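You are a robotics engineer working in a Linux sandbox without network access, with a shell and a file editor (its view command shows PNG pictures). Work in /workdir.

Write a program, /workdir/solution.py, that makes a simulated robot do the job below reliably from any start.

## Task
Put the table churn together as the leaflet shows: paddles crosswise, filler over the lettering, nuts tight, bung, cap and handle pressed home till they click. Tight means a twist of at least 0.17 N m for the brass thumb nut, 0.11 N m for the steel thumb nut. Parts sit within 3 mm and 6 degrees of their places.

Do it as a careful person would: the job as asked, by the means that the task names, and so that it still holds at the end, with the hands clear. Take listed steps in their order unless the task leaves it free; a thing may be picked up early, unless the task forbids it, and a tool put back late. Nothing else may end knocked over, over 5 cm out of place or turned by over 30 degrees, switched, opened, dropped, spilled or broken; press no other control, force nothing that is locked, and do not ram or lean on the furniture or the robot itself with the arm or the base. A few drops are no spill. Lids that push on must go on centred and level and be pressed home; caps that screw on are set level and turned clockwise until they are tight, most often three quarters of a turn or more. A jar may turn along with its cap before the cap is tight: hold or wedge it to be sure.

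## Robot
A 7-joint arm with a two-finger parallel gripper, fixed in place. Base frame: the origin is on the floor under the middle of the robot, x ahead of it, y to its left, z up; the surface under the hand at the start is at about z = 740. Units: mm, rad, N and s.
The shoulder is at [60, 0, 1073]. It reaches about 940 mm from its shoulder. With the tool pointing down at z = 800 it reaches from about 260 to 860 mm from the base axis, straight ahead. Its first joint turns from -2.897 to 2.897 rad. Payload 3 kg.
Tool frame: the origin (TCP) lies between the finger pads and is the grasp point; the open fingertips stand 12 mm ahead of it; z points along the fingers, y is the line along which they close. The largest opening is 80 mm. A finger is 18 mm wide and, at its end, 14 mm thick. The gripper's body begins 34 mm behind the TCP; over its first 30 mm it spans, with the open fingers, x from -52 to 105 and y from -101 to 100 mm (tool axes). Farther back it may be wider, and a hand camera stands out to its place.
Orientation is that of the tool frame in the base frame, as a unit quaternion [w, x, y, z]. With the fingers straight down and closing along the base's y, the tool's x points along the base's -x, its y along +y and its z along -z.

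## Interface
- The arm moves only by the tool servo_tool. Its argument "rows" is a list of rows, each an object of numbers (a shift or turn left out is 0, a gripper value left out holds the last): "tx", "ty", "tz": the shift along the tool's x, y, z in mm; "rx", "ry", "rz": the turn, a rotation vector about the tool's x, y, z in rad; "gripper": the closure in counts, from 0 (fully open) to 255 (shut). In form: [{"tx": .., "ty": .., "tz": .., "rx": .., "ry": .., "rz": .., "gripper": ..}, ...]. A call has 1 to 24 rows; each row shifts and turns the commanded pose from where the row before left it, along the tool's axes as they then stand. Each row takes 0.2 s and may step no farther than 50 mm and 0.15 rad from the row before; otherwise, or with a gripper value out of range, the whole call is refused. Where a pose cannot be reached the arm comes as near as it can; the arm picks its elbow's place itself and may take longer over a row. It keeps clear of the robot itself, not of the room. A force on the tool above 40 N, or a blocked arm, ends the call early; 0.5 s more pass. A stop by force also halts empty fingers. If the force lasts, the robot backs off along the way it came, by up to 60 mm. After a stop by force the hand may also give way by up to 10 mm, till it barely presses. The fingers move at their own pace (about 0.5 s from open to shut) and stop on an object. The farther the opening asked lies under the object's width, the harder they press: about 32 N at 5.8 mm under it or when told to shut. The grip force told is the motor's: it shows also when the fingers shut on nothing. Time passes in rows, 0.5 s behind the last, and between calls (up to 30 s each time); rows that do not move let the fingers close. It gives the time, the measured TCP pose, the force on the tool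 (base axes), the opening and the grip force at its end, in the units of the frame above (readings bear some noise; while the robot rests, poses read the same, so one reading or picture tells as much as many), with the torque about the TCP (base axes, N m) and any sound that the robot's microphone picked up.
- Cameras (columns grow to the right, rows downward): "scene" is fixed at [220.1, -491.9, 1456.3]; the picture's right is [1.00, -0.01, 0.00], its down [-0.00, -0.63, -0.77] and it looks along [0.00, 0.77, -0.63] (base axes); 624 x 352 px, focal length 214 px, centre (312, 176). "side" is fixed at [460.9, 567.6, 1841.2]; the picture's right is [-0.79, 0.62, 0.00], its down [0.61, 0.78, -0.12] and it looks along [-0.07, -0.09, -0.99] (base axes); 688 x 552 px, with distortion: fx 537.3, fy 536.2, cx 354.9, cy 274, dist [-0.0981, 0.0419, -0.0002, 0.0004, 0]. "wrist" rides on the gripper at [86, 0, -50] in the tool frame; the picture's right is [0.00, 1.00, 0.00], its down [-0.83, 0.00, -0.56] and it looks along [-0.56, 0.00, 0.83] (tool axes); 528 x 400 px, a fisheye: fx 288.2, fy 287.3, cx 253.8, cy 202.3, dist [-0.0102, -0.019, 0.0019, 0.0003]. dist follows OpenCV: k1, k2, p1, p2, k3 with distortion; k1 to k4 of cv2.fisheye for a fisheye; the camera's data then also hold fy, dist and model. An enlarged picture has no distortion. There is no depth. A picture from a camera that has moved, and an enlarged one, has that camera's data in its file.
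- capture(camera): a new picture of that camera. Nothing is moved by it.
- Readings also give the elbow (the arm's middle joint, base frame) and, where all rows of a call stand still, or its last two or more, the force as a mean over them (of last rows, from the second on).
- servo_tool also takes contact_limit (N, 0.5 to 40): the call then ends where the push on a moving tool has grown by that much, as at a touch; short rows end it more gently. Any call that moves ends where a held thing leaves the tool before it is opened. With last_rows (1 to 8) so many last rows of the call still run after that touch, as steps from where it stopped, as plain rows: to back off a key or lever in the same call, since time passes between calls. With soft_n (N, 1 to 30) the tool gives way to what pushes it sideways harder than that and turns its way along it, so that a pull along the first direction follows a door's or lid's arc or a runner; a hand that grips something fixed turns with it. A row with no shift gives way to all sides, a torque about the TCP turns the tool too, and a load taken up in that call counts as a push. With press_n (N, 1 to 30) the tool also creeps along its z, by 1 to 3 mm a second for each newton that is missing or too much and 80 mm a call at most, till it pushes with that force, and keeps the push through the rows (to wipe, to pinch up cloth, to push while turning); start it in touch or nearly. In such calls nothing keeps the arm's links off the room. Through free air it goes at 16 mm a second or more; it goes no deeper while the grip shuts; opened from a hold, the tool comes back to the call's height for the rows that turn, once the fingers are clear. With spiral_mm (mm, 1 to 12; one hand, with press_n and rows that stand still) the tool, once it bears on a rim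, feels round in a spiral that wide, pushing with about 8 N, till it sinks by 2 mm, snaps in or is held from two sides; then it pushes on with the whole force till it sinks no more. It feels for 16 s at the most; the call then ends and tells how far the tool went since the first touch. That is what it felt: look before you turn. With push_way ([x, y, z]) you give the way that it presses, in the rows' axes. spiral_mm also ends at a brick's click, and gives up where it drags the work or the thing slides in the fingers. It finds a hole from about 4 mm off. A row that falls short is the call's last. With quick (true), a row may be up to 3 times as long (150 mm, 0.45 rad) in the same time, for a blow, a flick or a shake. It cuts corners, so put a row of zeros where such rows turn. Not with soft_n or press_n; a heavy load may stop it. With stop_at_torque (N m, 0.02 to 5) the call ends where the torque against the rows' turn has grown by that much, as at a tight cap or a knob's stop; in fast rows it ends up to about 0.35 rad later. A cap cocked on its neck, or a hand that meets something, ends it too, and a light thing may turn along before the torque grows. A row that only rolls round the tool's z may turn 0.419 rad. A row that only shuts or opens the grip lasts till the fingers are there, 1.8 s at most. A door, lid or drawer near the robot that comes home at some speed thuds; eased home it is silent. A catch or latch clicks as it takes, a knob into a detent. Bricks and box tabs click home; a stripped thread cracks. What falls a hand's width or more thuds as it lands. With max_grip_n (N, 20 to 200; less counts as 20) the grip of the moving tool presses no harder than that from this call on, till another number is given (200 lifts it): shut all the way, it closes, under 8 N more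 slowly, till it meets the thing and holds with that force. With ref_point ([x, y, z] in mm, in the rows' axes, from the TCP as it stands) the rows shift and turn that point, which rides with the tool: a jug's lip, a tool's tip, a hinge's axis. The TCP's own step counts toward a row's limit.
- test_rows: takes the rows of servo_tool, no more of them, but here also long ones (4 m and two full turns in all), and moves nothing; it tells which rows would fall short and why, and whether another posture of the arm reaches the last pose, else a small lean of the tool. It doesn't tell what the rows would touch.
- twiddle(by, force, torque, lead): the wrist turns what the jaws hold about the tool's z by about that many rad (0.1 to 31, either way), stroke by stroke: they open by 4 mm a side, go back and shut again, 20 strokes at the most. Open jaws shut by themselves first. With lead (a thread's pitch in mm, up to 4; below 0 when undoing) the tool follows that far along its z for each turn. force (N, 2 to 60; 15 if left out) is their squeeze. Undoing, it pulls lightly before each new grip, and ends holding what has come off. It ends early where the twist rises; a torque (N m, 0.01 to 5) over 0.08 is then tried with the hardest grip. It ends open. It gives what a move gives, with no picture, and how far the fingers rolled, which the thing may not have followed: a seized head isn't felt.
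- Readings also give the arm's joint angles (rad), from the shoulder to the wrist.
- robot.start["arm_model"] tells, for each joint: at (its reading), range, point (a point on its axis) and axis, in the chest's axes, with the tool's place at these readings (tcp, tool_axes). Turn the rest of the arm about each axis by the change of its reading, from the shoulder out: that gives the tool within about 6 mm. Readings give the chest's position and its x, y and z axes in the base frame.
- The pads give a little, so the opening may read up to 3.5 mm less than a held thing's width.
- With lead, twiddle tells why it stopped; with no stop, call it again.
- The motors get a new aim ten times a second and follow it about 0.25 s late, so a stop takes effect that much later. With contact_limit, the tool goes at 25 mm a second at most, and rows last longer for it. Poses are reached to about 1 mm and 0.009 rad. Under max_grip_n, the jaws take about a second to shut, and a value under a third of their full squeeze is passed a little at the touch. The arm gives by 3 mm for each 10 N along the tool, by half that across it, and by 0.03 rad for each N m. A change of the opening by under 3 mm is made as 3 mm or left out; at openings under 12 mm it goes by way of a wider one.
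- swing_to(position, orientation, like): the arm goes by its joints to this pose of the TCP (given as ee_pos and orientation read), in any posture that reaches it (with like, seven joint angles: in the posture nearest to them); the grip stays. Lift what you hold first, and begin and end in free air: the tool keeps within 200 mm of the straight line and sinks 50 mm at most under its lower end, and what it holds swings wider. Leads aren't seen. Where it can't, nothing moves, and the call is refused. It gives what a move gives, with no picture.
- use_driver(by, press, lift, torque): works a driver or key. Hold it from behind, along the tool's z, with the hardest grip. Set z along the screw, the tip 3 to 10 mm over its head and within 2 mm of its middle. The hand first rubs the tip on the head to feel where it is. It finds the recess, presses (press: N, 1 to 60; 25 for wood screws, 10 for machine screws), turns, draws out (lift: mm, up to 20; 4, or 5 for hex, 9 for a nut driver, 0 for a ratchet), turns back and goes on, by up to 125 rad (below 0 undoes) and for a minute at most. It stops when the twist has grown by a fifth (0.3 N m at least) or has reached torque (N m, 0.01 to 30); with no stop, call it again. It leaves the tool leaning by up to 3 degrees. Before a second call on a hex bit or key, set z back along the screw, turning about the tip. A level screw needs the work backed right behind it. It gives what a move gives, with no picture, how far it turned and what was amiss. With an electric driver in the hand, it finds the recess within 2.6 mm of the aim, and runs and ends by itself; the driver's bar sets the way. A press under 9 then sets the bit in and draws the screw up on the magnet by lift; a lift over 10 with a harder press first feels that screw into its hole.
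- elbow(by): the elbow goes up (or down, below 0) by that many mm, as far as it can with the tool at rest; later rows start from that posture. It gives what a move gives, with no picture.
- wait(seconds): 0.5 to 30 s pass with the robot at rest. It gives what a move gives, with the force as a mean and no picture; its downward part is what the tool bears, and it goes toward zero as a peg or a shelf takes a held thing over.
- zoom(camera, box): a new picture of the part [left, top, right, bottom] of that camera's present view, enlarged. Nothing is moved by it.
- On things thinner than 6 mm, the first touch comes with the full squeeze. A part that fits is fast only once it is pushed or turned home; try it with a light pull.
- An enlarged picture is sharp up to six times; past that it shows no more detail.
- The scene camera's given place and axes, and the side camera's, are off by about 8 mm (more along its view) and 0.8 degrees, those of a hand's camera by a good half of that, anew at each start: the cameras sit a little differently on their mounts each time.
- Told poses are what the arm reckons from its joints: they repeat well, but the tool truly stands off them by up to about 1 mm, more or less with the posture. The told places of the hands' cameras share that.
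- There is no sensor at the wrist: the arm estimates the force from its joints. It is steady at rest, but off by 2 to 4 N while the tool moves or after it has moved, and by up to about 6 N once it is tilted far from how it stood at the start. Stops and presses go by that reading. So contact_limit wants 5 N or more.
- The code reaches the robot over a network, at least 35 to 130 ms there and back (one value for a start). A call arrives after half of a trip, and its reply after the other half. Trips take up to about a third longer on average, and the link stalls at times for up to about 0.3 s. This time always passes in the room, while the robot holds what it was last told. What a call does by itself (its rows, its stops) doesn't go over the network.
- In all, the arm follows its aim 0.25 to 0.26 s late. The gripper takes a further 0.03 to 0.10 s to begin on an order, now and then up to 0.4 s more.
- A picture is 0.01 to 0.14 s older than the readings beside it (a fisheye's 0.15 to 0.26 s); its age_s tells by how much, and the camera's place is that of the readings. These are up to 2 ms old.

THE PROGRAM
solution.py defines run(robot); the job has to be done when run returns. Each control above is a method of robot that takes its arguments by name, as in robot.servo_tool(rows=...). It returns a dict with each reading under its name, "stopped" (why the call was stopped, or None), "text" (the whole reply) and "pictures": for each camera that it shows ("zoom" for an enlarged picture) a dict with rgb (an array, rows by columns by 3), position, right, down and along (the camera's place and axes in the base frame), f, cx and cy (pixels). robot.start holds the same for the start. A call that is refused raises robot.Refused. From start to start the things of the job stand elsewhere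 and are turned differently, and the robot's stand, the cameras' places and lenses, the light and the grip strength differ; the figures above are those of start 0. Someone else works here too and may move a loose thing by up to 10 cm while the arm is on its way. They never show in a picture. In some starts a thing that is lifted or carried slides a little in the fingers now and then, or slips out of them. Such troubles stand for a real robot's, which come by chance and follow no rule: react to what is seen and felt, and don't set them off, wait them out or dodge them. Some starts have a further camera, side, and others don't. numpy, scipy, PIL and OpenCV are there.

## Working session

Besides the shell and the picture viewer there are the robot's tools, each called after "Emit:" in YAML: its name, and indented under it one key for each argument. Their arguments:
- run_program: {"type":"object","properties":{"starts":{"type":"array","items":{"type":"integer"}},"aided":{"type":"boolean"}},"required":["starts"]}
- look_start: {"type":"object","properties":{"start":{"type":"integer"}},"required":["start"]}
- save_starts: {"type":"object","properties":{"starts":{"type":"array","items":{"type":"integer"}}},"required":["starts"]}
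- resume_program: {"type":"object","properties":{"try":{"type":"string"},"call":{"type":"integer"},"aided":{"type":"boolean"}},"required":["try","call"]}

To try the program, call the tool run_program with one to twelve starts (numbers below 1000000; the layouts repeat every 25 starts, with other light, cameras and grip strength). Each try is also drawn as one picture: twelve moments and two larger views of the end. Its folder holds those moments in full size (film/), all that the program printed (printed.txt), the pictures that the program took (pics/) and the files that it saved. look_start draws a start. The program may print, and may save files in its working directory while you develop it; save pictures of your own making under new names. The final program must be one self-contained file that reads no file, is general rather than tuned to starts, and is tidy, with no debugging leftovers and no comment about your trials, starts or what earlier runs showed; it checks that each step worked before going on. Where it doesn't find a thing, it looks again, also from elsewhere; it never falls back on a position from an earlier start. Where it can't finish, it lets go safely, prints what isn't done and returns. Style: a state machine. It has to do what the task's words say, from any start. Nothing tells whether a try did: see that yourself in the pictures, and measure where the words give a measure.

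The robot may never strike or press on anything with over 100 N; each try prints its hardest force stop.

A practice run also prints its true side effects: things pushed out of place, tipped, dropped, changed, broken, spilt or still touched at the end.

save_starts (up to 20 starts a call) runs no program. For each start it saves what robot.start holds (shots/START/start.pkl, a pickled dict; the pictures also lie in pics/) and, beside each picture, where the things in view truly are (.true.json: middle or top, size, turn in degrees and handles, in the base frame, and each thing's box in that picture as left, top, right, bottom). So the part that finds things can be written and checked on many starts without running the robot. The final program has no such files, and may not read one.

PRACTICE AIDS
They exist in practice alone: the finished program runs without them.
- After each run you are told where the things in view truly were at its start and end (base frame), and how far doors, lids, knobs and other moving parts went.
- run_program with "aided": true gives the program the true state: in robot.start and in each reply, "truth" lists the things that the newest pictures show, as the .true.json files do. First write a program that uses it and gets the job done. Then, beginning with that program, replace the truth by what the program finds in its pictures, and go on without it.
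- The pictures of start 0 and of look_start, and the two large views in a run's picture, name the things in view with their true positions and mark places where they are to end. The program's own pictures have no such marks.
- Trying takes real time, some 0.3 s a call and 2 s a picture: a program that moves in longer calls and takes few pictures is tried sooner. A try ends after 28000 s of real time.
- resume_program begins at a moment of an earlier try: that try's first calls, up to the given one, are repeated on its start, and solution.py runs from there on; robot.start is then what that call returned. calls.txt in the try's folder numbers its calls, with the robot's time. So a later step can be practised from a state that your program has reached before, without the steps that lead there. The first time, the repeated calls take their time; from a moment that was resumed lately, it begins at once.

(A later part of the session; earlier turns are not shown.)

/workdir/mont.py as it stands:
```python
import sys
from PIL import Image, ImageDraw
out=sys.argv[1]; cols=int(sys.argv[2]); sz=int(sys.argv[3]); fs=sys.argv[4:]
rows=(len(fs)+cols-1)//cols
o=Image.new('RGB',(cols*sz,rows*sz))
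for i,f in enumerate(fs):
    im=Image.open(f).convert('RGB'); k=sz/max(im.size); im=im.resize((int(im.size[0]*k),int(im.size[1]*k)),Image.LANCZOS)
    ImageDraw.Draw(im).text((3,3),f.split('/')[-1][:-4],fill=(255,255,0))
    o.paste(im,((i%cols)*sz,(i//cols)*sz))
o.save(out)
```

View /workdir/pics/m.png

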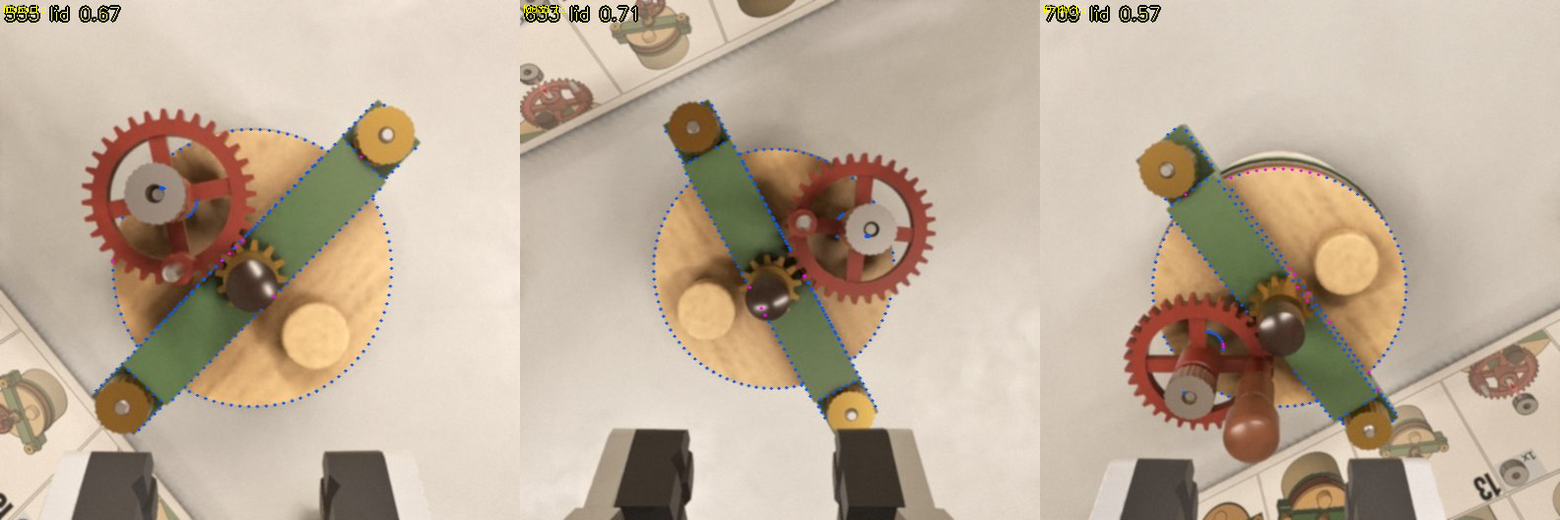

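```bash
cd /workdir/runs/034_start39; awk '/== secure \[steel nut\]/{f=1} /== recover/{if(f)exit} f' log.txt | cut -c1-150; cd ..; for r in 034_start28 034_start30; do awk '/== secure \[steel nut\]/{f=1} /== check/{if(f)exit} f' $r/log.txt | cut -c1-170 | tail -8; done; python3 ../mont.py ../pics/m.png 1 900 034_start39/film/10_1520s.png
```

```text
== secure [steel nut] call 552 t=1322 wall=1543
   fit#555 lid 0.67 [611.68 396.13 840.23] yaw -121.3 tilt 0.0 (0.3s)
   #556 servo_tool  [158] p=[607.4, 422.8, 1004.1] F=[0.2, 0.7, 1.0] M=[-0.13, -0.01, 0.01] w=29.8  
   #560 servo_tool  [255, 158] p=[651.1, 371.7, 899.3] F=[0.4, 0.6, 0.7] M=[-0.02, 0.01, -0.07] w=29.8  
   #561 servo_tool  [255, 158] p=[651.1, 372.3, 899.6] F=[0.6, 0.9, 0.7] M=[0.0, -0.01, -0.03] w=30.2  
   #562 servo_tool  [255, 158] p=[650.6, 372.8, 899.9] F=[1.7, 1.3, 0.3] M=[-0.1, 0.1, 0.02] w=29.8  
   #563 servo_tool  [255, 158] p=[651.7, 372.3, 899.9] F=[0.4, 0.8, 0.1] M=[-0.05, 0.0, 0.0] w=30.2  
   #564 servo_tool  [255, 158] p=[650.5, 372.3, 899.8] F=[1.2, 1.1, 0.4] M=[-0.13, 0.06, 0.01] w=29.8  
   #565 servo_tool  [255, 158] p=[651.4, 371.4, 899.1] F=[0.4, 1.6, -0.1] M=[-0.18, -0.01, -0.01] w=30.2  
   #566 servo_tool  [255, 158] p=[650.8, 372.7, 900.3] F=[0.0, 1.2, 0.2] M=[-0.07, -0.01, 0.02] w=30.9  
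   #567 servo_tool  [255, 158] p=[650.6, 371.9, 899.4] F=[0.9, 1.3, 1.2] M=[-0.21, -0.02, -0.04] w=30.2  
   #568 servo_tool  [255, 158] p=[651.1, 372.4, 899.8] F=[-0.2, 0.4, 1.1] M=[0.03, -0.09, -0.07] w=30.9  
   #569 servo_tool  [255, 158] p=[651.5, 372.2, 899.9] F=[0.7, 0.8, 0.0] M=[-0.07, -0.03, -0.05] w=30.0  
   #570 servo_tool  [255, 158] p=[650.7, 372.4, 899.6] F=[1.0, 0.9, 0.8] M=[-0.04, 0.0, -0.06] w=30.9  
   #571 servo_tool  [255, 158] p=[651.1, 371.8, 900.0] F=[1.0, 0.6, -0.3] M=[-0.08, 0.01, 0.01] w=30.0  
   #572 servo_tool  [255, 158] p=[650.5, 373.1, 900.0] F=[0.6, 0.3, 0.5] M=[-0.02, -0.01, -0.08] w=30.7  
   #573 servo_tool  [255, 158] p=[651.5, 371.7, 898.8] F=[0.7, 0.8, 0.8] M=[-0.09, -0.01, 0.02] w=30.9  
   #574 servo_tool  [255, 158] p=[650.5, 372.2, 900.3] F=[0.6, 0.5, 1.3] M=[0.05, 0.05, -0.12] w=30.9  
   #575 servo_tool  [255, 158] p=[650.9, 372.3, 899.4] F=[-0.2, 0.3, 0.7] M=[0.07, -0.16, -0.07] w=30.9  
   #576 servo_tool  [255, 158] p=[651.4, 372.1, 899.6] F=[0.2, 0.9, -0.3] M=[-0.18, -0.03, -0.06] w=30.0  
   #577 servo_tool  [255, 158] p=[651.0, 372.5, 899.8] F=[1.7, 1.1, 0.2] M=[-0.1, 0.12, -0.11] w=30.9  
   #578 servo_tool  [255, 158] p=[650.5, 372.3, 899.3] F=[0.6, 0.2, 1.3] M=[0.01, -0.04, -0.04] w=30.9  
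   #579 servo_tool  [255, 158] p=[651.7, 372.3, 900.8] F=[0.6, 1.0, 0.5] M=[-0.11, 0.0, 0.01] w=30.9  
   #580 servo_tool  [255, 158] p=[650.4, 372.2, 898.9] F=[0.2, 0.1, 0.3] M=[0.03, 0.0, 0.06] w=30.9  
   #581 servo_tool  [255, 158] p=[651.4, 372.0, 899.9] F=[0.4, 1.4, 1.3] M=[-0.01, -0.05, -0.03] w=30.9  
   #582 servo_tool  [255, 158] p=[651.0, 372.5, 899.7] F=[1.2, 1.6, -0.2] M=[-0.19, -0.11, 0.03] w=30.9  
   #583 servo_tool  [255, 158] p=[651.0, 371.2, 899.9] F=[1.1, 0.7, 0.5] M=[-0.08, 0.02, -0.03] w=30.9  
steel nut: the nut does not get tight
   #589 servo_tool  [255, 158] p=[477.2, 320.3, 899.1] F=[-0.5, -1.3, -1.3] M=[0.36, 0.06, 0.01] w=30.0  
   #590 servo_tool  [255, 158] p=[478.3, 319.9, 899.6] F=[-1.2, -2.3, -1.3] M=[0.43, 0.0, 0.01] w=30.6  
   #591 servo_tool  [255, 158] p=[477.2, 320.7, 899.6] F=[-0.6, 0.5, -0.3] M=[0.03, 0.03, 0.03] w=30.0  
   #592 servo_tool  [255, 158] p=[477.8, 320.0, 899.5] F=[-1.6, 0.9, 1.5] M=[0.22, -0.01, -0.04] w=30.6  
   #593 servo_tool  [255, 158] p=[476.9, 320.2, 899.1] F=[-1.8, -1.1, 0.5] M=[0.33, -0.05, 0.0] w=30.0  
   #594 servo_tool  [255, 158] p=[478.0, 320.0, 899.5] F=[-1.3, -1.6, -1.1] M=[0.42, -0.01, 0.08] w=30.6  
   #604 twiddle {'by': 1.3, 'force': 25.0, 'torque': 0.1265, 'lead': 0.05}  p=[476.6, 325.3, 900.9] F=[-2.1, 0.4, -1.9] M=[0.23, -0.16, -0.01] w=32.5 {'fingers rolled': 0
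   #606 twiddle {'by': 1.3, 'force': 25.0, 'torque': 0.1595, 'lead': 0.05}  p=[477.5, 319.7, 899.4] F=[0.3, -1.8, -1.3] M=[0.34, 0.01, -0.05] w=31.9 {'fingers rolled': 0.
   #800 servo_tool  [255, 158] p=[643.7, 355.3, 899.6] F=[-0.3, 0.1, -1.4] M=[0.01, -0.27, -0.05] w=29.9  
   #801 servo_tool  [255, 158] p=[642.7, 355.8, 899.3] F=[-0.2, -0.2, -2.2] M=[0.16, -0.26, -0.01] w=29.9  
   #802 servo_tool  [255, 158] p=[643.9, 355.5, 899.9] F=[-0.6, 0.0, -1.3] M=[0.2, -0.26, 0.03] w=29.9  
   #803 servo_tool  [255, 158] p=[642.8, 355.0, 900.2] F=[-0.8, 0.5, -0.5] M=[0.06, -0.13, -0.04] w=29.9  
   #804 servo_tool  [255, 158] p=[643.4, 355.1, 899.8] F=[-1.3, -1.0, -1.3] M=[0.19, -0.52, 0.07] w=29.9  
   #805 servo_tool  [255, 158] p=[643.0, 355.6, 900.0] F=[-0.2, 0.2, -1.4] M=[0.13, -0.33, 0.09] w=30.9  
   #813 twiddle {'by': 1.6, 'force': 25.0, 'torque': 0.1265, 'lead': 0.05}  p=[643.0, 354.8, 899.7] F=[-1.0, 0.1, -1.6] M=[0.05, -0.31, 0.06] w=32.0 {'fingers rolled': 0.
   #815 twiddle {'by': 1.6, 'force': 25.0, 'torque': 0.1595, 'lead': 0.05}  p=[643.4, 355.3, 899.7] F=[0.1, -0.2, -1.1] M=[0.15, -0.36, 0.08] w=32.0 {'fingers rolled': 0.
```

```bash
cd /workdir; ls; ls src dev runs | head -120; wc -l src/*
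```

```text
chk.py
dev
mont.py
pics
runs
shots
solution.py
src
start0
summ.py
dev:
base0.py
build.py
cheat.py
corr5.npy
corr5_bak.npy
dbg.py
drop.py
e1.py
e2.py
e3.py
e4.py
e5.py
e6.py
e7.py
e8.py
e9.py
ed.py
falls.py
hd.py
jam.py
lay.py
lib.py
libold.py
lint.py
m1.py
m10.py
m11.py
m2.py
m3.py
m4.py
m5.py
m6.py
m7.py
m8.py
m9.py
meas_lib.py
mount0.npy
mount_009_start0.npy
mount_009_start8.npy
o1.txt
o2.txt
plan.py
post.npy
qs.py
real.py
realold.py
runs.txt
src_bak1
src_bak2
src_bak3
src_bak4
t1.py
t2.py
t3.py
t4.py
t5.py
t_hop.py
t_lean.py
t_post.py
t_post2.py
t_post3.py
t_sp.py
t_sp2.py
tu1.py
tu2.py
tune.py
views.py
w1.py
w2.py
x1.py
x2.py
x3.py
x4.py
x5.py
x6.py

runs:
003_start0
004_start0
005_start0
006_start0
007_start0
008_start0
009_start0
009_start8
010_start0
011_start0
012_start0
013_start0
014_start0
015_start0
016_start0
017_start0
018_start0
019_start0
020_start0
021_start0
022_start0
023_start0
024_start0
025_start1
025_start2
025_start3
025_start4
025_start5
025_start6
026_start3
026_start4
026_start6
027_start10
027_start11
027_start12
027_start13
027_start14
027_start15
027_start16
027_start7
027_start8
027_start9
   109 src/p0_base.py
   299 src/p1_shapes.py
   198 src/p2_vision.py
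   279 src/p3_arm.py
   129 src/p4_parts.py
   146 src/p5_table.py
   898 src/p6_job.py
  2058 total
```

```bash
cd /workdir; cat src/p6_job.py
```

```text
# ---------------------------------------------------------------- the job

class State(Enum):
    SURVEY = auto()
    STUDY_CROCK = auto()
    NEXT_STEP = auto()
    FIND = auto()
    SHIFT_CHURN = auto()
    RESTAGE = auto()
    PICK = auto()
    MOUNT = auto()
    SECURE = auto()
    CHECK = auto()
    REWORK = auto()
    RECOVER = auto()
    FINISH = auto()
    END = auto()


PLAY = 9.0      # how much wider than a part the fingers open
HOVER = 45.0
UPRIGHT = 0.25  # the tilt up to which a part counts as standing


def backed_off(tool, distance):
    return shifted(tool, -distance * tool[:3, 2])


@dataclass
class Grasp:
    tool: np.ndarray
    width: float
    cost: float


def awkwardness(tool):
    return (4 * abs(to_polar(tool)[3] - 0.4) + 0.4 * max(0, stretch(tool) - 670) + 30 * tilt_of(tool @ DOWN) ** 2
            + 25 * max(0, 0.25 - wrist_angles(tool)[0]))


def pinchings(kind, frame):
    """Grasps in reach with the fingers closing level on enough of the part, and the hand clear of the table."""
    upright = tilt_of(frame) < UPRIGHT
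    for pinch in kind.pinches:
        face = apply(frame, pinch.points())
        across = np.cross(Z, frame[:3, 2]) if pinch.axis is None else frame[:3, :3] @ pinch.axis
        if abs(across[2]) > 0.72:
            continue
        play, floor = (spaced(-pinch.play, pinch.play, 0.17), pinch.floor) if upright else ([0], 0)
        yaws = [np.arctan2(across[1], across[0]) + side * QUARTER + a for side in (-1, 1) for a in play]
        for yaw, lean in product(around(36) if np.linalg.norm(across) < 0.2 else yaws, spaced(-0.96, 0.96, 0.08)):
            centred = backed_off(pointing_down(face.mean(0), yaw, lean), 3)
            shoulder = TABLE + floor + TIPS * np.cos(lean) + 9 * abs(np.sin(lean))
            centred[2, 3] += max(0, 2.1 - height_over_table(centred, OPEN), floor and 3 + shoulder - centred[2, 3])
            if not in_reach(centred):
                continue
            cost = awkwardness(centred)
            for aside in [0] if upright else (0, -3, 3, -6, 6):
                tool = shifted(centred, aside * heading(yaw))
                x, _, z = apply(inverse(tool), face).T
                on_pads = face[(abs(x) < 8.5) & (abs(z - 3) < 8)]
                if len(on_pads) and (hold := np.linalg.norm(np.ptp(on_pads, axis=0))) > 4.5:
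                    yield Grasp(tool, pinch.width, cost + 5 * max(0, 10 - hold) + abs(aside))


def righted(kind, frame, closing):
    """The poses nearer to upright that a turn about the fingers' closing axis gives, with their costs."""
    def raised(way, short=0.0):
        angle = np.arctan2(np.cross(way, Z) @ closing, way[2])
        return pose(axes=rotation((angle - np.sign(angle) * min(short, abs(angle))) * closing)) @ frame, 200 * short

    axis = frame[:3, 2]
    if kind is SPINDLE:
        return []
    if abs(axis @ closing) > 0.7:
        return [raised(side * frame[:3, 0]) for side in (-1, 1) if abs(frame[2, 0]) < 0.7]
    if axis[2] < -0.6:
        return [raised(side * np.cross(closing, axis), short) for side in (-1, 1) for short in (0, 0.12, 0.24)]
    return [raised(axis, short) for short in ((0, 0.08, 0.16) if kind is HANDLE else (0, 0.1, 0.2, 0.3))]


def settled(kind, frame):
    """The pose that a part takes when it is let go on the table."""
    tilt, middle = tilt_of(frame), pose(apply(frame, kind.shape.middle))
    pitch = min([0, *[pitch for pitch, _ in kind.falls]], key=lambda pitch: abs(pitch - tilt))
    return on_table(kind, middle @ turn(unit(np.cross(Z, frame[:3, 2])), pitch - tilt) @ inverse(middle) @ frame)


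def room_between(points, cloud):
    return cKDTree(cloud).query(points)[0].min()


def within_reach(crock):
    """Whether the upright hand gets to all seats of a churn that stands in that pose."""
    ends = apply(crock, [(-STUD_X, 0, 0), (STUD_X, 0, 0), (0, -POST_Y, 0), (0, POST_Y, 0)])
    return all(370 < distance_out(end) < 786 for end in ends)


def carry(things, change):
    for thing in things:
        thing.frame = rigid(change @ thing.frame)


def box_round(point, half):
    return point + half * np.array([(a, b, c) for a in (-1, 1) for b in (-1, 1) for c in (-1, 1)])


def outline(shape, frame, margin):
    points = apply(frame, shape.cloud)
    return np.vstack([points + sign * margin * way for way in (X, Y) for sign in (-1, 1)])


class Job:
    def __init__(self, robot):
        self.arm = Arm(robot)
        self.things = []
        self.scenery = np.zeros((0, 3))
        self.table = self.white = self.pads = None
        self.index = 0          # of the step in hand
        self.part = None        # the thing that this step mounts
        self.held = None        # its pose in the tool frame while it is gripped
        self.grasp = self.landing = None
        self.attempts = self.moves = self.surveys = 0
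        self.calibrated = False

    def run(self, state=State.SURVEY):
        while state is not State.END:
            try:
                state = getattr(self, state.name.lower())()
            except Trouble as trouble:
                print(f'{self.step.name}: {trouble}')
                state = State.RECOVER

    # ------------------------------------------------------------ what is known

    @property
    def step(self):
        return STEPS[min(self.index, len(STEPS) - 1)]

    def first(self, kind):
        return next(t for t in self.things if t.kind is kind)

    def on_churn(self, kind):
        return next((t for t in self.things if t.mounted and t.kind is kind), None)

    def churn(self):
        return [t for t in self.things if t.mounted]

    def on_spindle(self):
        return [t for t in self.churn() if t.kind in (SPINDLE, PADDLE, COLLAR, PINION, CAP)]

    def threaded(self):
        """The spindle, if the step's part goes on it: it passes between the fingers and is no obstacle."""
        return [self.on_churn(SPINDLE)] if self.step.base is SPINDLE else []

    def resting(self, *without):
        return [t for t in self.things if t not in without and (self.held is None or t is not self.part)]

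    def cloud(self, *without):
        return np.vstack([self.scenery, *[t.cloud for t in self.resting(*without)]])

    def in_the_way(self, thing):
        """The other things near enough to hide some of this one."""
        return [(t.kind.shape, t.frame) for t in self.resting(thing) if np.linalg.norm(t.place - thing.place) < 250]

    # ------------------------------------------------------------ choosing poses

    def load(self):
        return None if self.held is None else apply(self.held, self.part.kind.shape.cloud)

    def go(self, goal):
        self.arm.travel(goal, self.cloud(), self.load())

    def ranked(self, tools, width, cloud, rise=HOVER, least=2.5):
        """The grasps that the hand can reach and leave backward without touching anything, best first."""
        grasps = []
        for tool in tools:
            if in_reach(tool) and clearance(tool, width + PLAY, cloud) >= least and in_reach(backed_off(tool, rise)):
                room = min(clearance(backed_off(tool, back), width + PLAY, cloud) for back in spaced(0, rise, 25))
                if room >= least:
                    grasps.append(Grasp(tool, width, awkwardness(tool) + 3 * max(0, 12 - room)))
        return sorted(grasps, key=lambda grasp: grasp.cost)

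    def seats(self):
        """The poses in which the step's part may sit on the churn."""
        step = self.step
        base = self.on_churn(step.base).frame
        seat = base @ pose(step.seat)
        if step.kind is PADDLE:
            first = self.on_churn(PADDLE)
            along = yaw_of(first.frame) + QUARTER if first else yaw_of(self.on_churn(CROCK).frame)
            seat = seat @ turn(Z, QUARTER * round((along - yaw_of(base)) / QUARTER))
        if step.kind is WHEEL:
            return [seat @ turn(Z, side * a - QUARTER) for side in (-1, 1) for a in (0.45, 0.6)]
        return [seat @ turn(Z, a) for a in around(step.kind.symmetry or 24)]

    def mounting_poses(self, held, least=0.5):
        step = self.step
        tools = [standing(seat[:3, 3] + step.proud * Z, yaw_of(seat)) @ inverse(held) for seat in self.seats()]
        return self.ranked(tools, step.kind.width, self.cloud(self.part, *self.threaded()), step.entry - step.seat[2] - step.proud + 10, least)

    def is_free(self, grasp, cloud):
        return bool(self.ranked([grasp.tool], grasp.width, cloud, 25))

    def direct_grasp(self, frame):
        """The best grasp of the part in that pose that also serves to mount it, if there is one."""
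        kind, cloud, grasps = self.part.kind, self.cloud(self.part, *self.threaded()), []
        if tilt_of(frame) < UPRIGHT:
            tools = [frame @ turn(Z, a) @ pose((-kind.grip[0], 0, kind.grip[1])) @ DOWN for a in around(kind.grip_turns)]
            grasps = self.ranked(tools, kind.width, cloud)
        elif kind is SPINDLE:
            grasps = [g for g in pinchings(kind, frame) if g.tool[:3, 2] @ frame[:3, 2] < -0.6 and self.is_free(g, cloud)]
            grasps.sort(key=lambda grasp: grasp.cost + 100 * grasp.tool[:3, 2] @ frame[:3, 2])
        return next((grasp for grasp in grasps if self.mounting_poses(inverse(grasp.tool) @ frame, 1.5)), None)

    def free_spots(self):
        """Places in easy reach where the part may be set down, the roomiest first."""
        shape, ring = self.part.kind.shape, np.array([heading(a) for a in around(16)])
        size = np.linalg.norm(shape.cloud - shape.middle, axis=1).max()
        spots = np.array([place_at(a, r) for a in spaced(-1.3, 2.1, 0.05) for r in spaced(440, 760, 20)])
        spots = spots[~self.table.cover(spots[:, None] + max(65, 0.8 * size) * ring).any(1)]
        rooms = cKDTree(self.cloud(self.part)[:, :2]).query(spots[:, :2])[0] - size
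        costs = [abs(distance_out(spot) - 590) + 0.3 * np.linalg.norm(spot - self.part.place) for spot in spots]
        chosen = []
        for spot in spots[np.argsort(costs - 5 * np.minimum(rooms, 80) - 10 * np.minimum(rooms, 0))]:
            if len(chosen) < 10 and all(np.linalg.norm(spot - other) > 40 for other in chosen):
                chosen.append(spot)
        return chosen

    def landings(self, attitude, held, width, spots):
        """Poses on the table in which the hand can leave a part that it holds in that attitude."""
        kind, cloud = self.part.kind, self.cloud(self.part)
        centred = on_table(kind, shifted(attitude, -apply(attitude, kind.shape.middle)))
        for spot in spots:
            tools = [standing((*spot[:2], 3), a) @ centred @ inverse(held) for a in around(16)]
            tools = [tool for tool in tools if in_reach(tool, least=(0.1, 0.1))]
            ends = (shifted(end.tool @ held, -3 * Z) for end in self.ranked(tools, width, cloud, 25))
            yield from islice((end for end in ends if room_between(apply(end, kind.shape.cloud), cloud) > 10), 0, 8, 2)

    def set_downs(self, frame, spots, right_it):
        """Grasps of the part in that pose, each with a pose on the table to which it brings the part."""
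        kind, options, attitudes = self.part.kind, [], {}
        for grasp in pinchings(kind, frame):
            closing, held = tuple(grasp.tool[:3, 1].round(6)), inverse(frame) @ grasp.tool
            if closing not in attitudes:
                choices = righted(kind, frame, np.array(closing)) if right_it else [(frame, 0)]
                attitudes[closing] = [(on_table(kind, attitude), cost) for attitude, cost in choices]
            for attitude, cost in attitudes[closing]:
                tool = attitude @ held
                if tool[2, 2] < -0.5 and height_over_table(tool, OPEN) > -1:
                    options.append((cost + grasp.cost + 30 * tilt_of(tool @ DOWN) ** 2, grasp, attitude))
        options.sort(key=lambda option: option[0])
        cloud = np.vstack([self.cloud(self.part), apply(frame, kind.shape.cloud)])
        for _, grasp, attitude in islice((option for option in options if self.is_free(option[1], cloud)), 6):
            for end in islice(self.landings(attitude, inverse(grasp.tool) @ frame, grasp.width, spots), 12):
                yield grasp, end

    def plan_restaging(self):
        """A grasp and a new pose on the table, from which the part can be mounted or righted further."""
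        spots = self.free_spots()
        for right_it in [True] * int(tilt_of(self.part.frame) > UPRIGHT) + [False]:
            for grasp, end in islice(self.set_downs(self.part.frame, spots, right_it), 24):
                rest = settled(self.part.kind, end)
                if self.direct_grasp(rest) or tilt_of(rest) > 0.5 and next(self.set_downs(rest, spots[:3], True), None):
                    return grasp, end
        return None

    def lug_grasps(self):
        """The free grasps on the churn's two lugs, by which it can be slid over the table."""
        width, height = (26, LID_SEAT + TIPS + 1) if self.on_churn(LID) else (17.6, RIM + 2)
        crock = self.on_churn(CROCK).frame
        tools = [crock @ standing((side * (STUD_X + 1), 0, height), a) @ DOWN for side in (-1, 1) for a in (0, np.pi)]
        return self.ranked(tools, width, self.cloud())

    def plan_shift(self):
        """A grasp on a lug and the shortest slide that brings the churn into reach and makes room for the part."""
        churn, crock, grasps = self.churn(), self.on_churn(CROCK), self.lug_grasps()
        cloud, inward = self.cloud(*churn), bearing(crock.place) + np.pi
        for length, angle in product((20, 35, 47, 70, 100), sorted(wrapped(around(16)), key=abs)):
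            shift, body = length * heading(inward + angle), crock.cloud
            if (not within_reach(shifted(crock.frame, shift)) or self.table.cover(body + 1.3 * shift).mean() > 0.05
                    or min(room_between(body + share * shift, cloud) for share in (0.5, 1)) < 9):
                continue
            carry(churn, pose(shift))
            free = [g for g in grasps if self.ranked([shifted(g.tool, shift)], g.width, self.cloud())]
            helps = free and (self.direct_grasp(self.part.frame) or self.plan_restaging())
            carry(churn, pose(-shift))
            if helps:
                return free[0], shift
        raise Trouble('there is no way to take the part and mount it')

    def look_at(self, points, distance, yaw, slant, others=()):
        """A picture of the points from the free place nearest to that yaw and slant."""
        arm, cloud, centre = self.arm, self.cloud(), (points.min(0) + points.max(0)) / 2
        wishes = sorted(((abs(wrapped(a)) + 2 * abs(s - slant), yaw + a, s) for a in around(24) for s in (0.1, 0.35, 0.6, 0.9)))
        for _, *angles in wishes:
            tool = arm.viewpoint(centre, distance, *angles)
            eye = (tool @ arm.mount)[:3, 3]
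            if (in_reach(tool, EASY_STRETCH, (0.15, 0.5)) and clearance(tool, arm.opening, cloud, self.load()) > 20 and not any(
                    shape.hides(apply(inverse(frame), centre[None]), apply(inverse(frame), eye), 8)[0] for shape, frame in others)):
< truncated lines 301-603 >
...ef lower_here(self):
        """Lets go of the held part where it first touches on its way straight down."""
        self.arm.feel(shifted(self.arm.tool, -height_over_table(self.arm.tool, OPEN) * Z), 5, 2)
        self.let_go()

    def restage(self):
        """Sets the part down again, nearer to upright or in easier reach."""
        if self.take():
            self.put_down(self.landing)
        return State.FIND

    def pick(self):
        return State.MOUNT if self.take() else State.FIND

    def sight(self, tool):
        """Measures the held part and its seat from both sides of the pose from which it will go on."""
        step, arm, views = self.step, self.arm, []
        base = self.on_churn(step.base)
        peg = apply(base.frame, (*step.seat[:2], step.entry))
        body = self.on_churn(LID) or self.on_churn(CROCK)
        height = peg[2] + 18 - (tool @ self.held)[2, 3]
        if step.kind is SPINDLE:
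            height += 95
        back, aside = (75, 50) if step.kind is LID else (0, 30)
        stands = [shifted(tool, height * Z + tool[:3, :3] @ (-back, side * aside, 0)) for side in (-1, 1)]
        stands.sort(key=lambda stand: gap(stand, arm.tool)[0])
        for stand in stands:
            while clearance(stand, arm.opening, self.cloud(), self.load()) < 13:
                stand = shifted(stand, 5 * Z)
            self.go(drawn_in(stand, FULL_STRETCH))
            if views and not self.measure_held():
                raise Trouble('the part is not seen between the fingers')
            top = apply(body.frame, (0, 0, RIM if body.kind is CROCK else BAR_TOP))
            views.append(arm.look(np.vstack([box_round(peg, 22), box_round(top, (50, 50, 5))]), (step.kind.shape, self.held)))
        if not self.measure_churn(views):
            raise Trouble('the churn is not where it was seen')
        if step.base is SPINDLE and not self.measure_spindle(base, views):
            raise Trouble('the spindle is not seen')
        if step.kind is LID:
            self.measure_spindle(self.on_churn(SPINDLE), views)
        if step.base is WHEEL and not self.measure_wheel(views):
            raise Trouble('the wheel is not seen')
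        return views

    def way_in(self, views):
        """The part's poses from just over its peg or hole to where the fingers leave it."""
        step, now, spindle = self.step, self.arm.tool @ self.held, self.on_churn(SPINDLE)
        seat = min(self.seats(), key=lambda frame: gap(frame, now)[1])
        seat = standing(seat[:3, 3], yaw_of(seat if step.kind.symmetry else now))
        rise = (step.entry - step.seat[2]) * Z
        if step.kind is BRASS_NUT:
            lid = [(LID.shape, self.on_churn(LID).frame)]
            seat = shifted(fit(views, STUD, shifted(seat, rise), (0.6, 0.6, FIXED, FIXED, FIXED, FIXED), lid)[0], -rise)
        first, last = shifted(seat, rise + 3 * Z), shifted(seat, step.proud * Z)
        if step.base is SPINDLE or step.kind is LID:
            first[:2, 3] = apply(spindle.frame, SPINDLE_LENGTH * Z)[:2]
            last[:2, 3] = (self.on_churn(LID) or self.on_churn(CROCK)).place[:2]
        if spindle is None or self.on_churn(LID):
            return [first, last]
        return [first, shifted(first, -13 * Z), pose((*last[:2, 3], first[2, 3] - 13), last[:3, :3]), last]

    def insert(self, last):
        """Feels down to that pose; where the hand bears too high, it pushes harder and then feels round for the hole."""
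        arm, slides, firmly = self.arm, self.step.finish is Finish.SLIDE, False
        for _ in range(10 if self.step.kind is WHEEL else 6):
            arm.feel(shifted(last, (0 if slides else -7) * Z), 13 if firmly else 7)
            proud = arm.tool[2, 3] - last[2, 3]
            if proud < -4 and not arm.clicks:
                raise Trouble('the part does not bear on its seat')
            if proud < 3:
                return
            if self.step.kind is WHEEL and proud < 10:
                last, firmly = spun(last, 0.035), False
                arm.move(spun(shifted(arm.tool, 4 * Z), 0.035), speed=3)
                continue
            if firmly:
                arm.call('servo_tool', rows=[{}] * 3, press_n=8.0, spiral_mm=4.0, push_way=(-arm.tool[2, :3]).tolist())
                if arm.tool[2, 3] - last[2, 3] < 3:
                    return
                last = pose((*arm.tool[:2, 3], last[2, 3]), last[:3, :3])
            firmly = not firmly
        raise Trouble('the part does not go on')

    def mount(self):
        """Puts the part on its peg or into its hole; a leaning spindle is caught by its tip and drawn upright first."""
        step, arm = self.step, self.arm
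        tools = self.mounting_poses(self.held)
        if not tools:
            raise Trouble('the seat is out of reach')
        way = self.way_in(self.sight(tools[0].tool))
        first, *between, last = (frame @ inverse(self.held) for frame in way)
        arm.move(shifted(first, max(arm.tool[2, 3] - first[2, 3], 10) * Z), rest=1)
        arm.move(shifted(first, 6 * Z), speed=12)
        arm.move(first, speed=4)
        if any(arm.feel(tool) for tool in between):
            raise Trouble("the part misses the spindle's tip")
        arm.clicks = 0
        self.insert(last)
        if step.finish is Finish.PRESS:
            arm.push()
        if step.kind is CAP:
            arm.move(pose((*last[:2, 3], arm.tool[2, 3]), last[:3, :3]), speed=2)
        self.let_go()
        self.note_mounted(way[-1])
        arm.move(shifted(arm.tool, (step.entry - step.seat[2] - step.proud + 25) * Z), speed=10, rest=0)
        return State.SECURE

    def note_mounted(self, frame):
        """Takes the part to be on the seat nearest to that pose; the lid stands the spindle upright."""
        part, spindle = self.part, self.on_churn(SPINDLE)
        if part.kind is LID:
            carry(self.on_spindle(), standing((*frame[:2, 3], spindle.place[2]), yaw_of(spindle.frame)) @ inverse(spindle.frame))
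        part.frame = min(self.seats(), key=lambda seat: gap(seat, frame)[1])
        part.mounted, part.slack = True, self.step.proud - 1.2

    def let_go(self):
        self.part.frame = self.arm.tool @ self.held
        self.held = None
        self.arm.grip(self.grasp.width + PLAY)

    def stroke(self, nut):
        """The tool poses along the longest clockwise turn that the open fingers can make round the nut."""
        height = max(nut.place[2] + 4.5, self.on_churn(LID).place[2] + BAR_TOP + 4) + TIPS
        cloud, runs = self.cloud(nut), [[]]
        for twist in np.arange(3.3, -1.8, -0.1):
            tool = pointing_down((*nut.place[:2], height), bearing(nut.place) + twist)
            free = in_reach(tool) and clearance(tool, nut.kind.width + 14, cloud) > 3
            runs.append(runs[-1][-20:] + [tool] if free else [])
        best = max(runs, key=lambda run: 30 * len(run) - sum(awkwardness(tool) for tool in run) / 10)
        if len(best) < 4:
            raise Trouble('there is no room to turn the nut')
        return best

    def screw(self, nut, torque=None):
        """Spins the nut down till it nearly bears and, given a torque, turns it tighter than that."""
        arm, tools = self.arm, self.stroke(nut)
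        sweep, start, opening = 0.1 * (len(tools) - 1), tools[0], nut.kind.width + 10
        inward = self.on_churn(LID).place - nut.place
        entry = max(tools, key=lambda tool: abs(tool[:3, 1] @ inward)) if nut.kind is BRASS_NUT else start
        arm.grip(opening)
        self.go(shifted(entry, 30 * Z))
        arm.move(entry, speed=8)
        if nut.kind is BRASS_NUT:
            if not arm.feel(shifted(entry, -8 * Z), 5, 0.6):
                raise Trouble("the lid's bar is not felt")
            start = shifted(start, (arm.tool[2, 3] + 0.9 - start[2, 3]) * Z)
            arm.move(pose(start[:3, 3], entry[:3, :3]))
        while nut.slack > sweep / (4 * np.pi):
            nut.slack -= sweep / (2 * np.pi)
            arm.spin(start, sweep, opening)
        if torque:
            if not any(self.twist(start, sweep, 1.15 * torque) for _ in range(round(2 * np.pi * 4 / sweep))):
                raise Trouble('the nut does not get tight')
            self.twist(start, sweep, 1.45 * torque)
        arm.move(shifted(arm.tool, 30 * Z), speed=10, rest=0)

    def twist(self, start, sweep, torque):
        """One stroke on a nut that may get tight; tells whether the twist rose to the torque."""
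        self.arm.follow(straight(self.arm.tool, start))
        stopped = self.arm.call('twiddle', by=sweep, force=25.0, torque=torque, lead=0.05)['stopped']
        if stopped and 'torque asked' not in stopped:
            raise Trouble(f'the nut was not turned: {stopped}')
        return bool(stopped)

    def press(self, part):
        """Pushes on the top of a part that has not clicked in the grip, with the shut fingertips."""
        arm, top = self.arm, apply(part.frame, part.kind.shape.high[2] * Z) + TIPS * Z
        tools = self.ranked([pointing_down(top, a) for a in around(24)], -PLAY, self.cloud(part))
        if not tools:
            raise Trouble('there is no room to press the part')
        tool = min(tools, key=lambda grasp: grasp.cost + 5 * gap(grasp.tool, arm.tool)[1]).tool
        self.go(shifted(tool, 30 * Z))
        arm.grip(0)
        arm.move(shifted(tool, (self.step.entry - self.step.seat[2] + 3) * Z), speed=8)
        arm.feel(shifted(tool, -5 * Z), 5)
        arm.push()
        arm.move(shifted(tool, 30 * Z), speed=6, rest=0)
        if not arm.clicks:
            raise Trouble('the part has not clicked')

    def fellows(self):
        """The step's part, then the mounted one of the same kind if there is one."""
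        return [self.part] + [t for t in self.churn() if t.kind is self.part.kind and t is not self.part]

    def secure(self):
        step = self.step
        if step.finish is Finish.PRESS and not self.arm.clicks:
            self.follow_churn()
            self.press(self.part)
        if step.finish in (Finish.RUN_DOWN, Finish.TIGHTEN):
            for nut in self.fellows():
                self.follow_churn()
                self.screw(nut, step.torque)
        return State.CHECK

    def inspect(self, thing, yaw):
        """The pose in which a mounted thing is seen from two sides near its place, or None."""
        kind, spindle, covered = thing.kind, self.on_churn(SPINDLE), self.on_churn(LID)
        points = outline(kind.shape, thing.frame, 14)
        if not covered:
            points = np.vstack([points, outline(SPINDLE.shape, spindle.frame, 14)])
        distance = 150 + 0.8 * np.ptp(points, axis=0).max()
        views = [self.look_at(points, distance, yaw + a, 0.6 if covered else 0.35) for a in (0, 1.0)]
        if not covered and not self.measure_spindle(spindle, views):
            return None
        if kind is SPINDLE:
            return thing.frame
        starts = [thing.frame @ standing(h * Z, a) for h in (0, 2, 4, 7, -2) for a in (spaced(-0.3, 0.3, 0.06) if kind.symmetry else [0])]
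        frame, agreed = locate(views, kind.shape, starts, 3, (2, 2, 3, 0.03, 0.03, 0.3 if kind.symmetry else FIXED), self.in_the_way(thing))
        return frame if agreed >= SURE else None

    def examine(self, thing):
        """Where the thing is seen near its place, if at all, and whether it sits there; in doubt it looks from other sides."""
        yaw, seen = yaw_of(self.arm.tool @ DOWN) + 0.8 * self.attempts, None
        allowed = 6 if self.step.finish is Finish.PRESS and self.arm.clicks else 3
        for side in (0, 2.1, -2.1):
            if (frame := self.inspect(thing, yaw + side)) is not None:
                seen, error = frame, inverse(thing.frame) @ frame
                turned = abs(yaw_of(error)) if thing.kind in (PADDLE, LID) else 0
                if np.linalg.norm(error[:3, 3]) < allowed and max(tilt_of(error), turned) < 0.1:
                    return seen, True
        return seen, False

    def check(self):
        """Goes on only if the part, and its fellow if it has one, are seen at their places."""
        self.follow_churn()
        for thing in self.fellows():
            seen, seated = self.examine(thing)
            if not seated:
                raise Trouble(f'the {thing.kind.name} is not seen at its place')
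            if thing.kind is WHEEL:
                thing.frame = seen
        self.index += 1
        return State.NEXT_STEP

    def rework(self):
        """For a part left on the churn: secures it again, takes it off again, or looks for it on the table."""
        part, finish = self.part, self.step.finish
        self.follow_churn()
        seen, seated = self.examine(part)
        if seen is None:
            self.things.remove(part)
            return State.SURVEY
        if seated or finish in (Finish.RUN_DOWN, Finish.TIGHTEN) or finish is Finish.PRESS and self.attempts % 3:
            return State.SECURE
        part.frame, part.mounted = seen, False
        return State.FIND

    def get_clear(self):
        """Lifts the hand, with the part if the fingers still hold it, and else with them open."""
        arm = self.arm
        arm.call('wait', seconds=1.5)
        if self.held is None or abs(arm.opening - self.grasp.width) > 5:
            self.held = None
            arm.grip(max(arm.opening, self.grasp.width + PLAY if self.grasp else 0))
        elif self.at_churn():
            self.lift()
        arm.move(drawn_in(shifted(arm.tool, np.clip(TABLE + 260 - arm.tool[2, 3], 0, 100) * Z), FULL_STRETCH), speed=10, rest=0)

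    def recover(self):
        """Gets the hand clear and empty, then tries again with the part where it is, or looks for it anew."""
        self.attempts += 1
        if self.attempts > 10:
            return State.FINISH
        self.get_clear()
        part = self.part
        if self.held is not None:
            if part.kind is not SPINDLE:
                self.put_back()
            self.follow_churn()
            return State.FIND if self.held is None else State.MOUNT
        if part and part.mounted and part not in self.things and part.kind in self.missing():
            self.things.append(part)
        if part in self.things and part.mounted:
            return State.REWORK
        if part in self.things:
            self.things.remove(part)
        return State.SURVEY

    def finish(self):
        """Leaves the hand empty and clear of everything, and tells what is not done."""
        for action in (self.put_back, self.lower_here):
            with suppress(Trouble):
                self.get_clear()
            with suppress(Trouble):
                if self.held is not None:
                    action()
        with suppress(Trouble):
            self.get_clear()
        undone = [step.name for step in STEPS[self.index:]]
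        print(f'Not done: {", ".join(undone)}.' if undone else 'The churn is put together.')
        return State.END


def run(robot):
    Job(robot).run()
```

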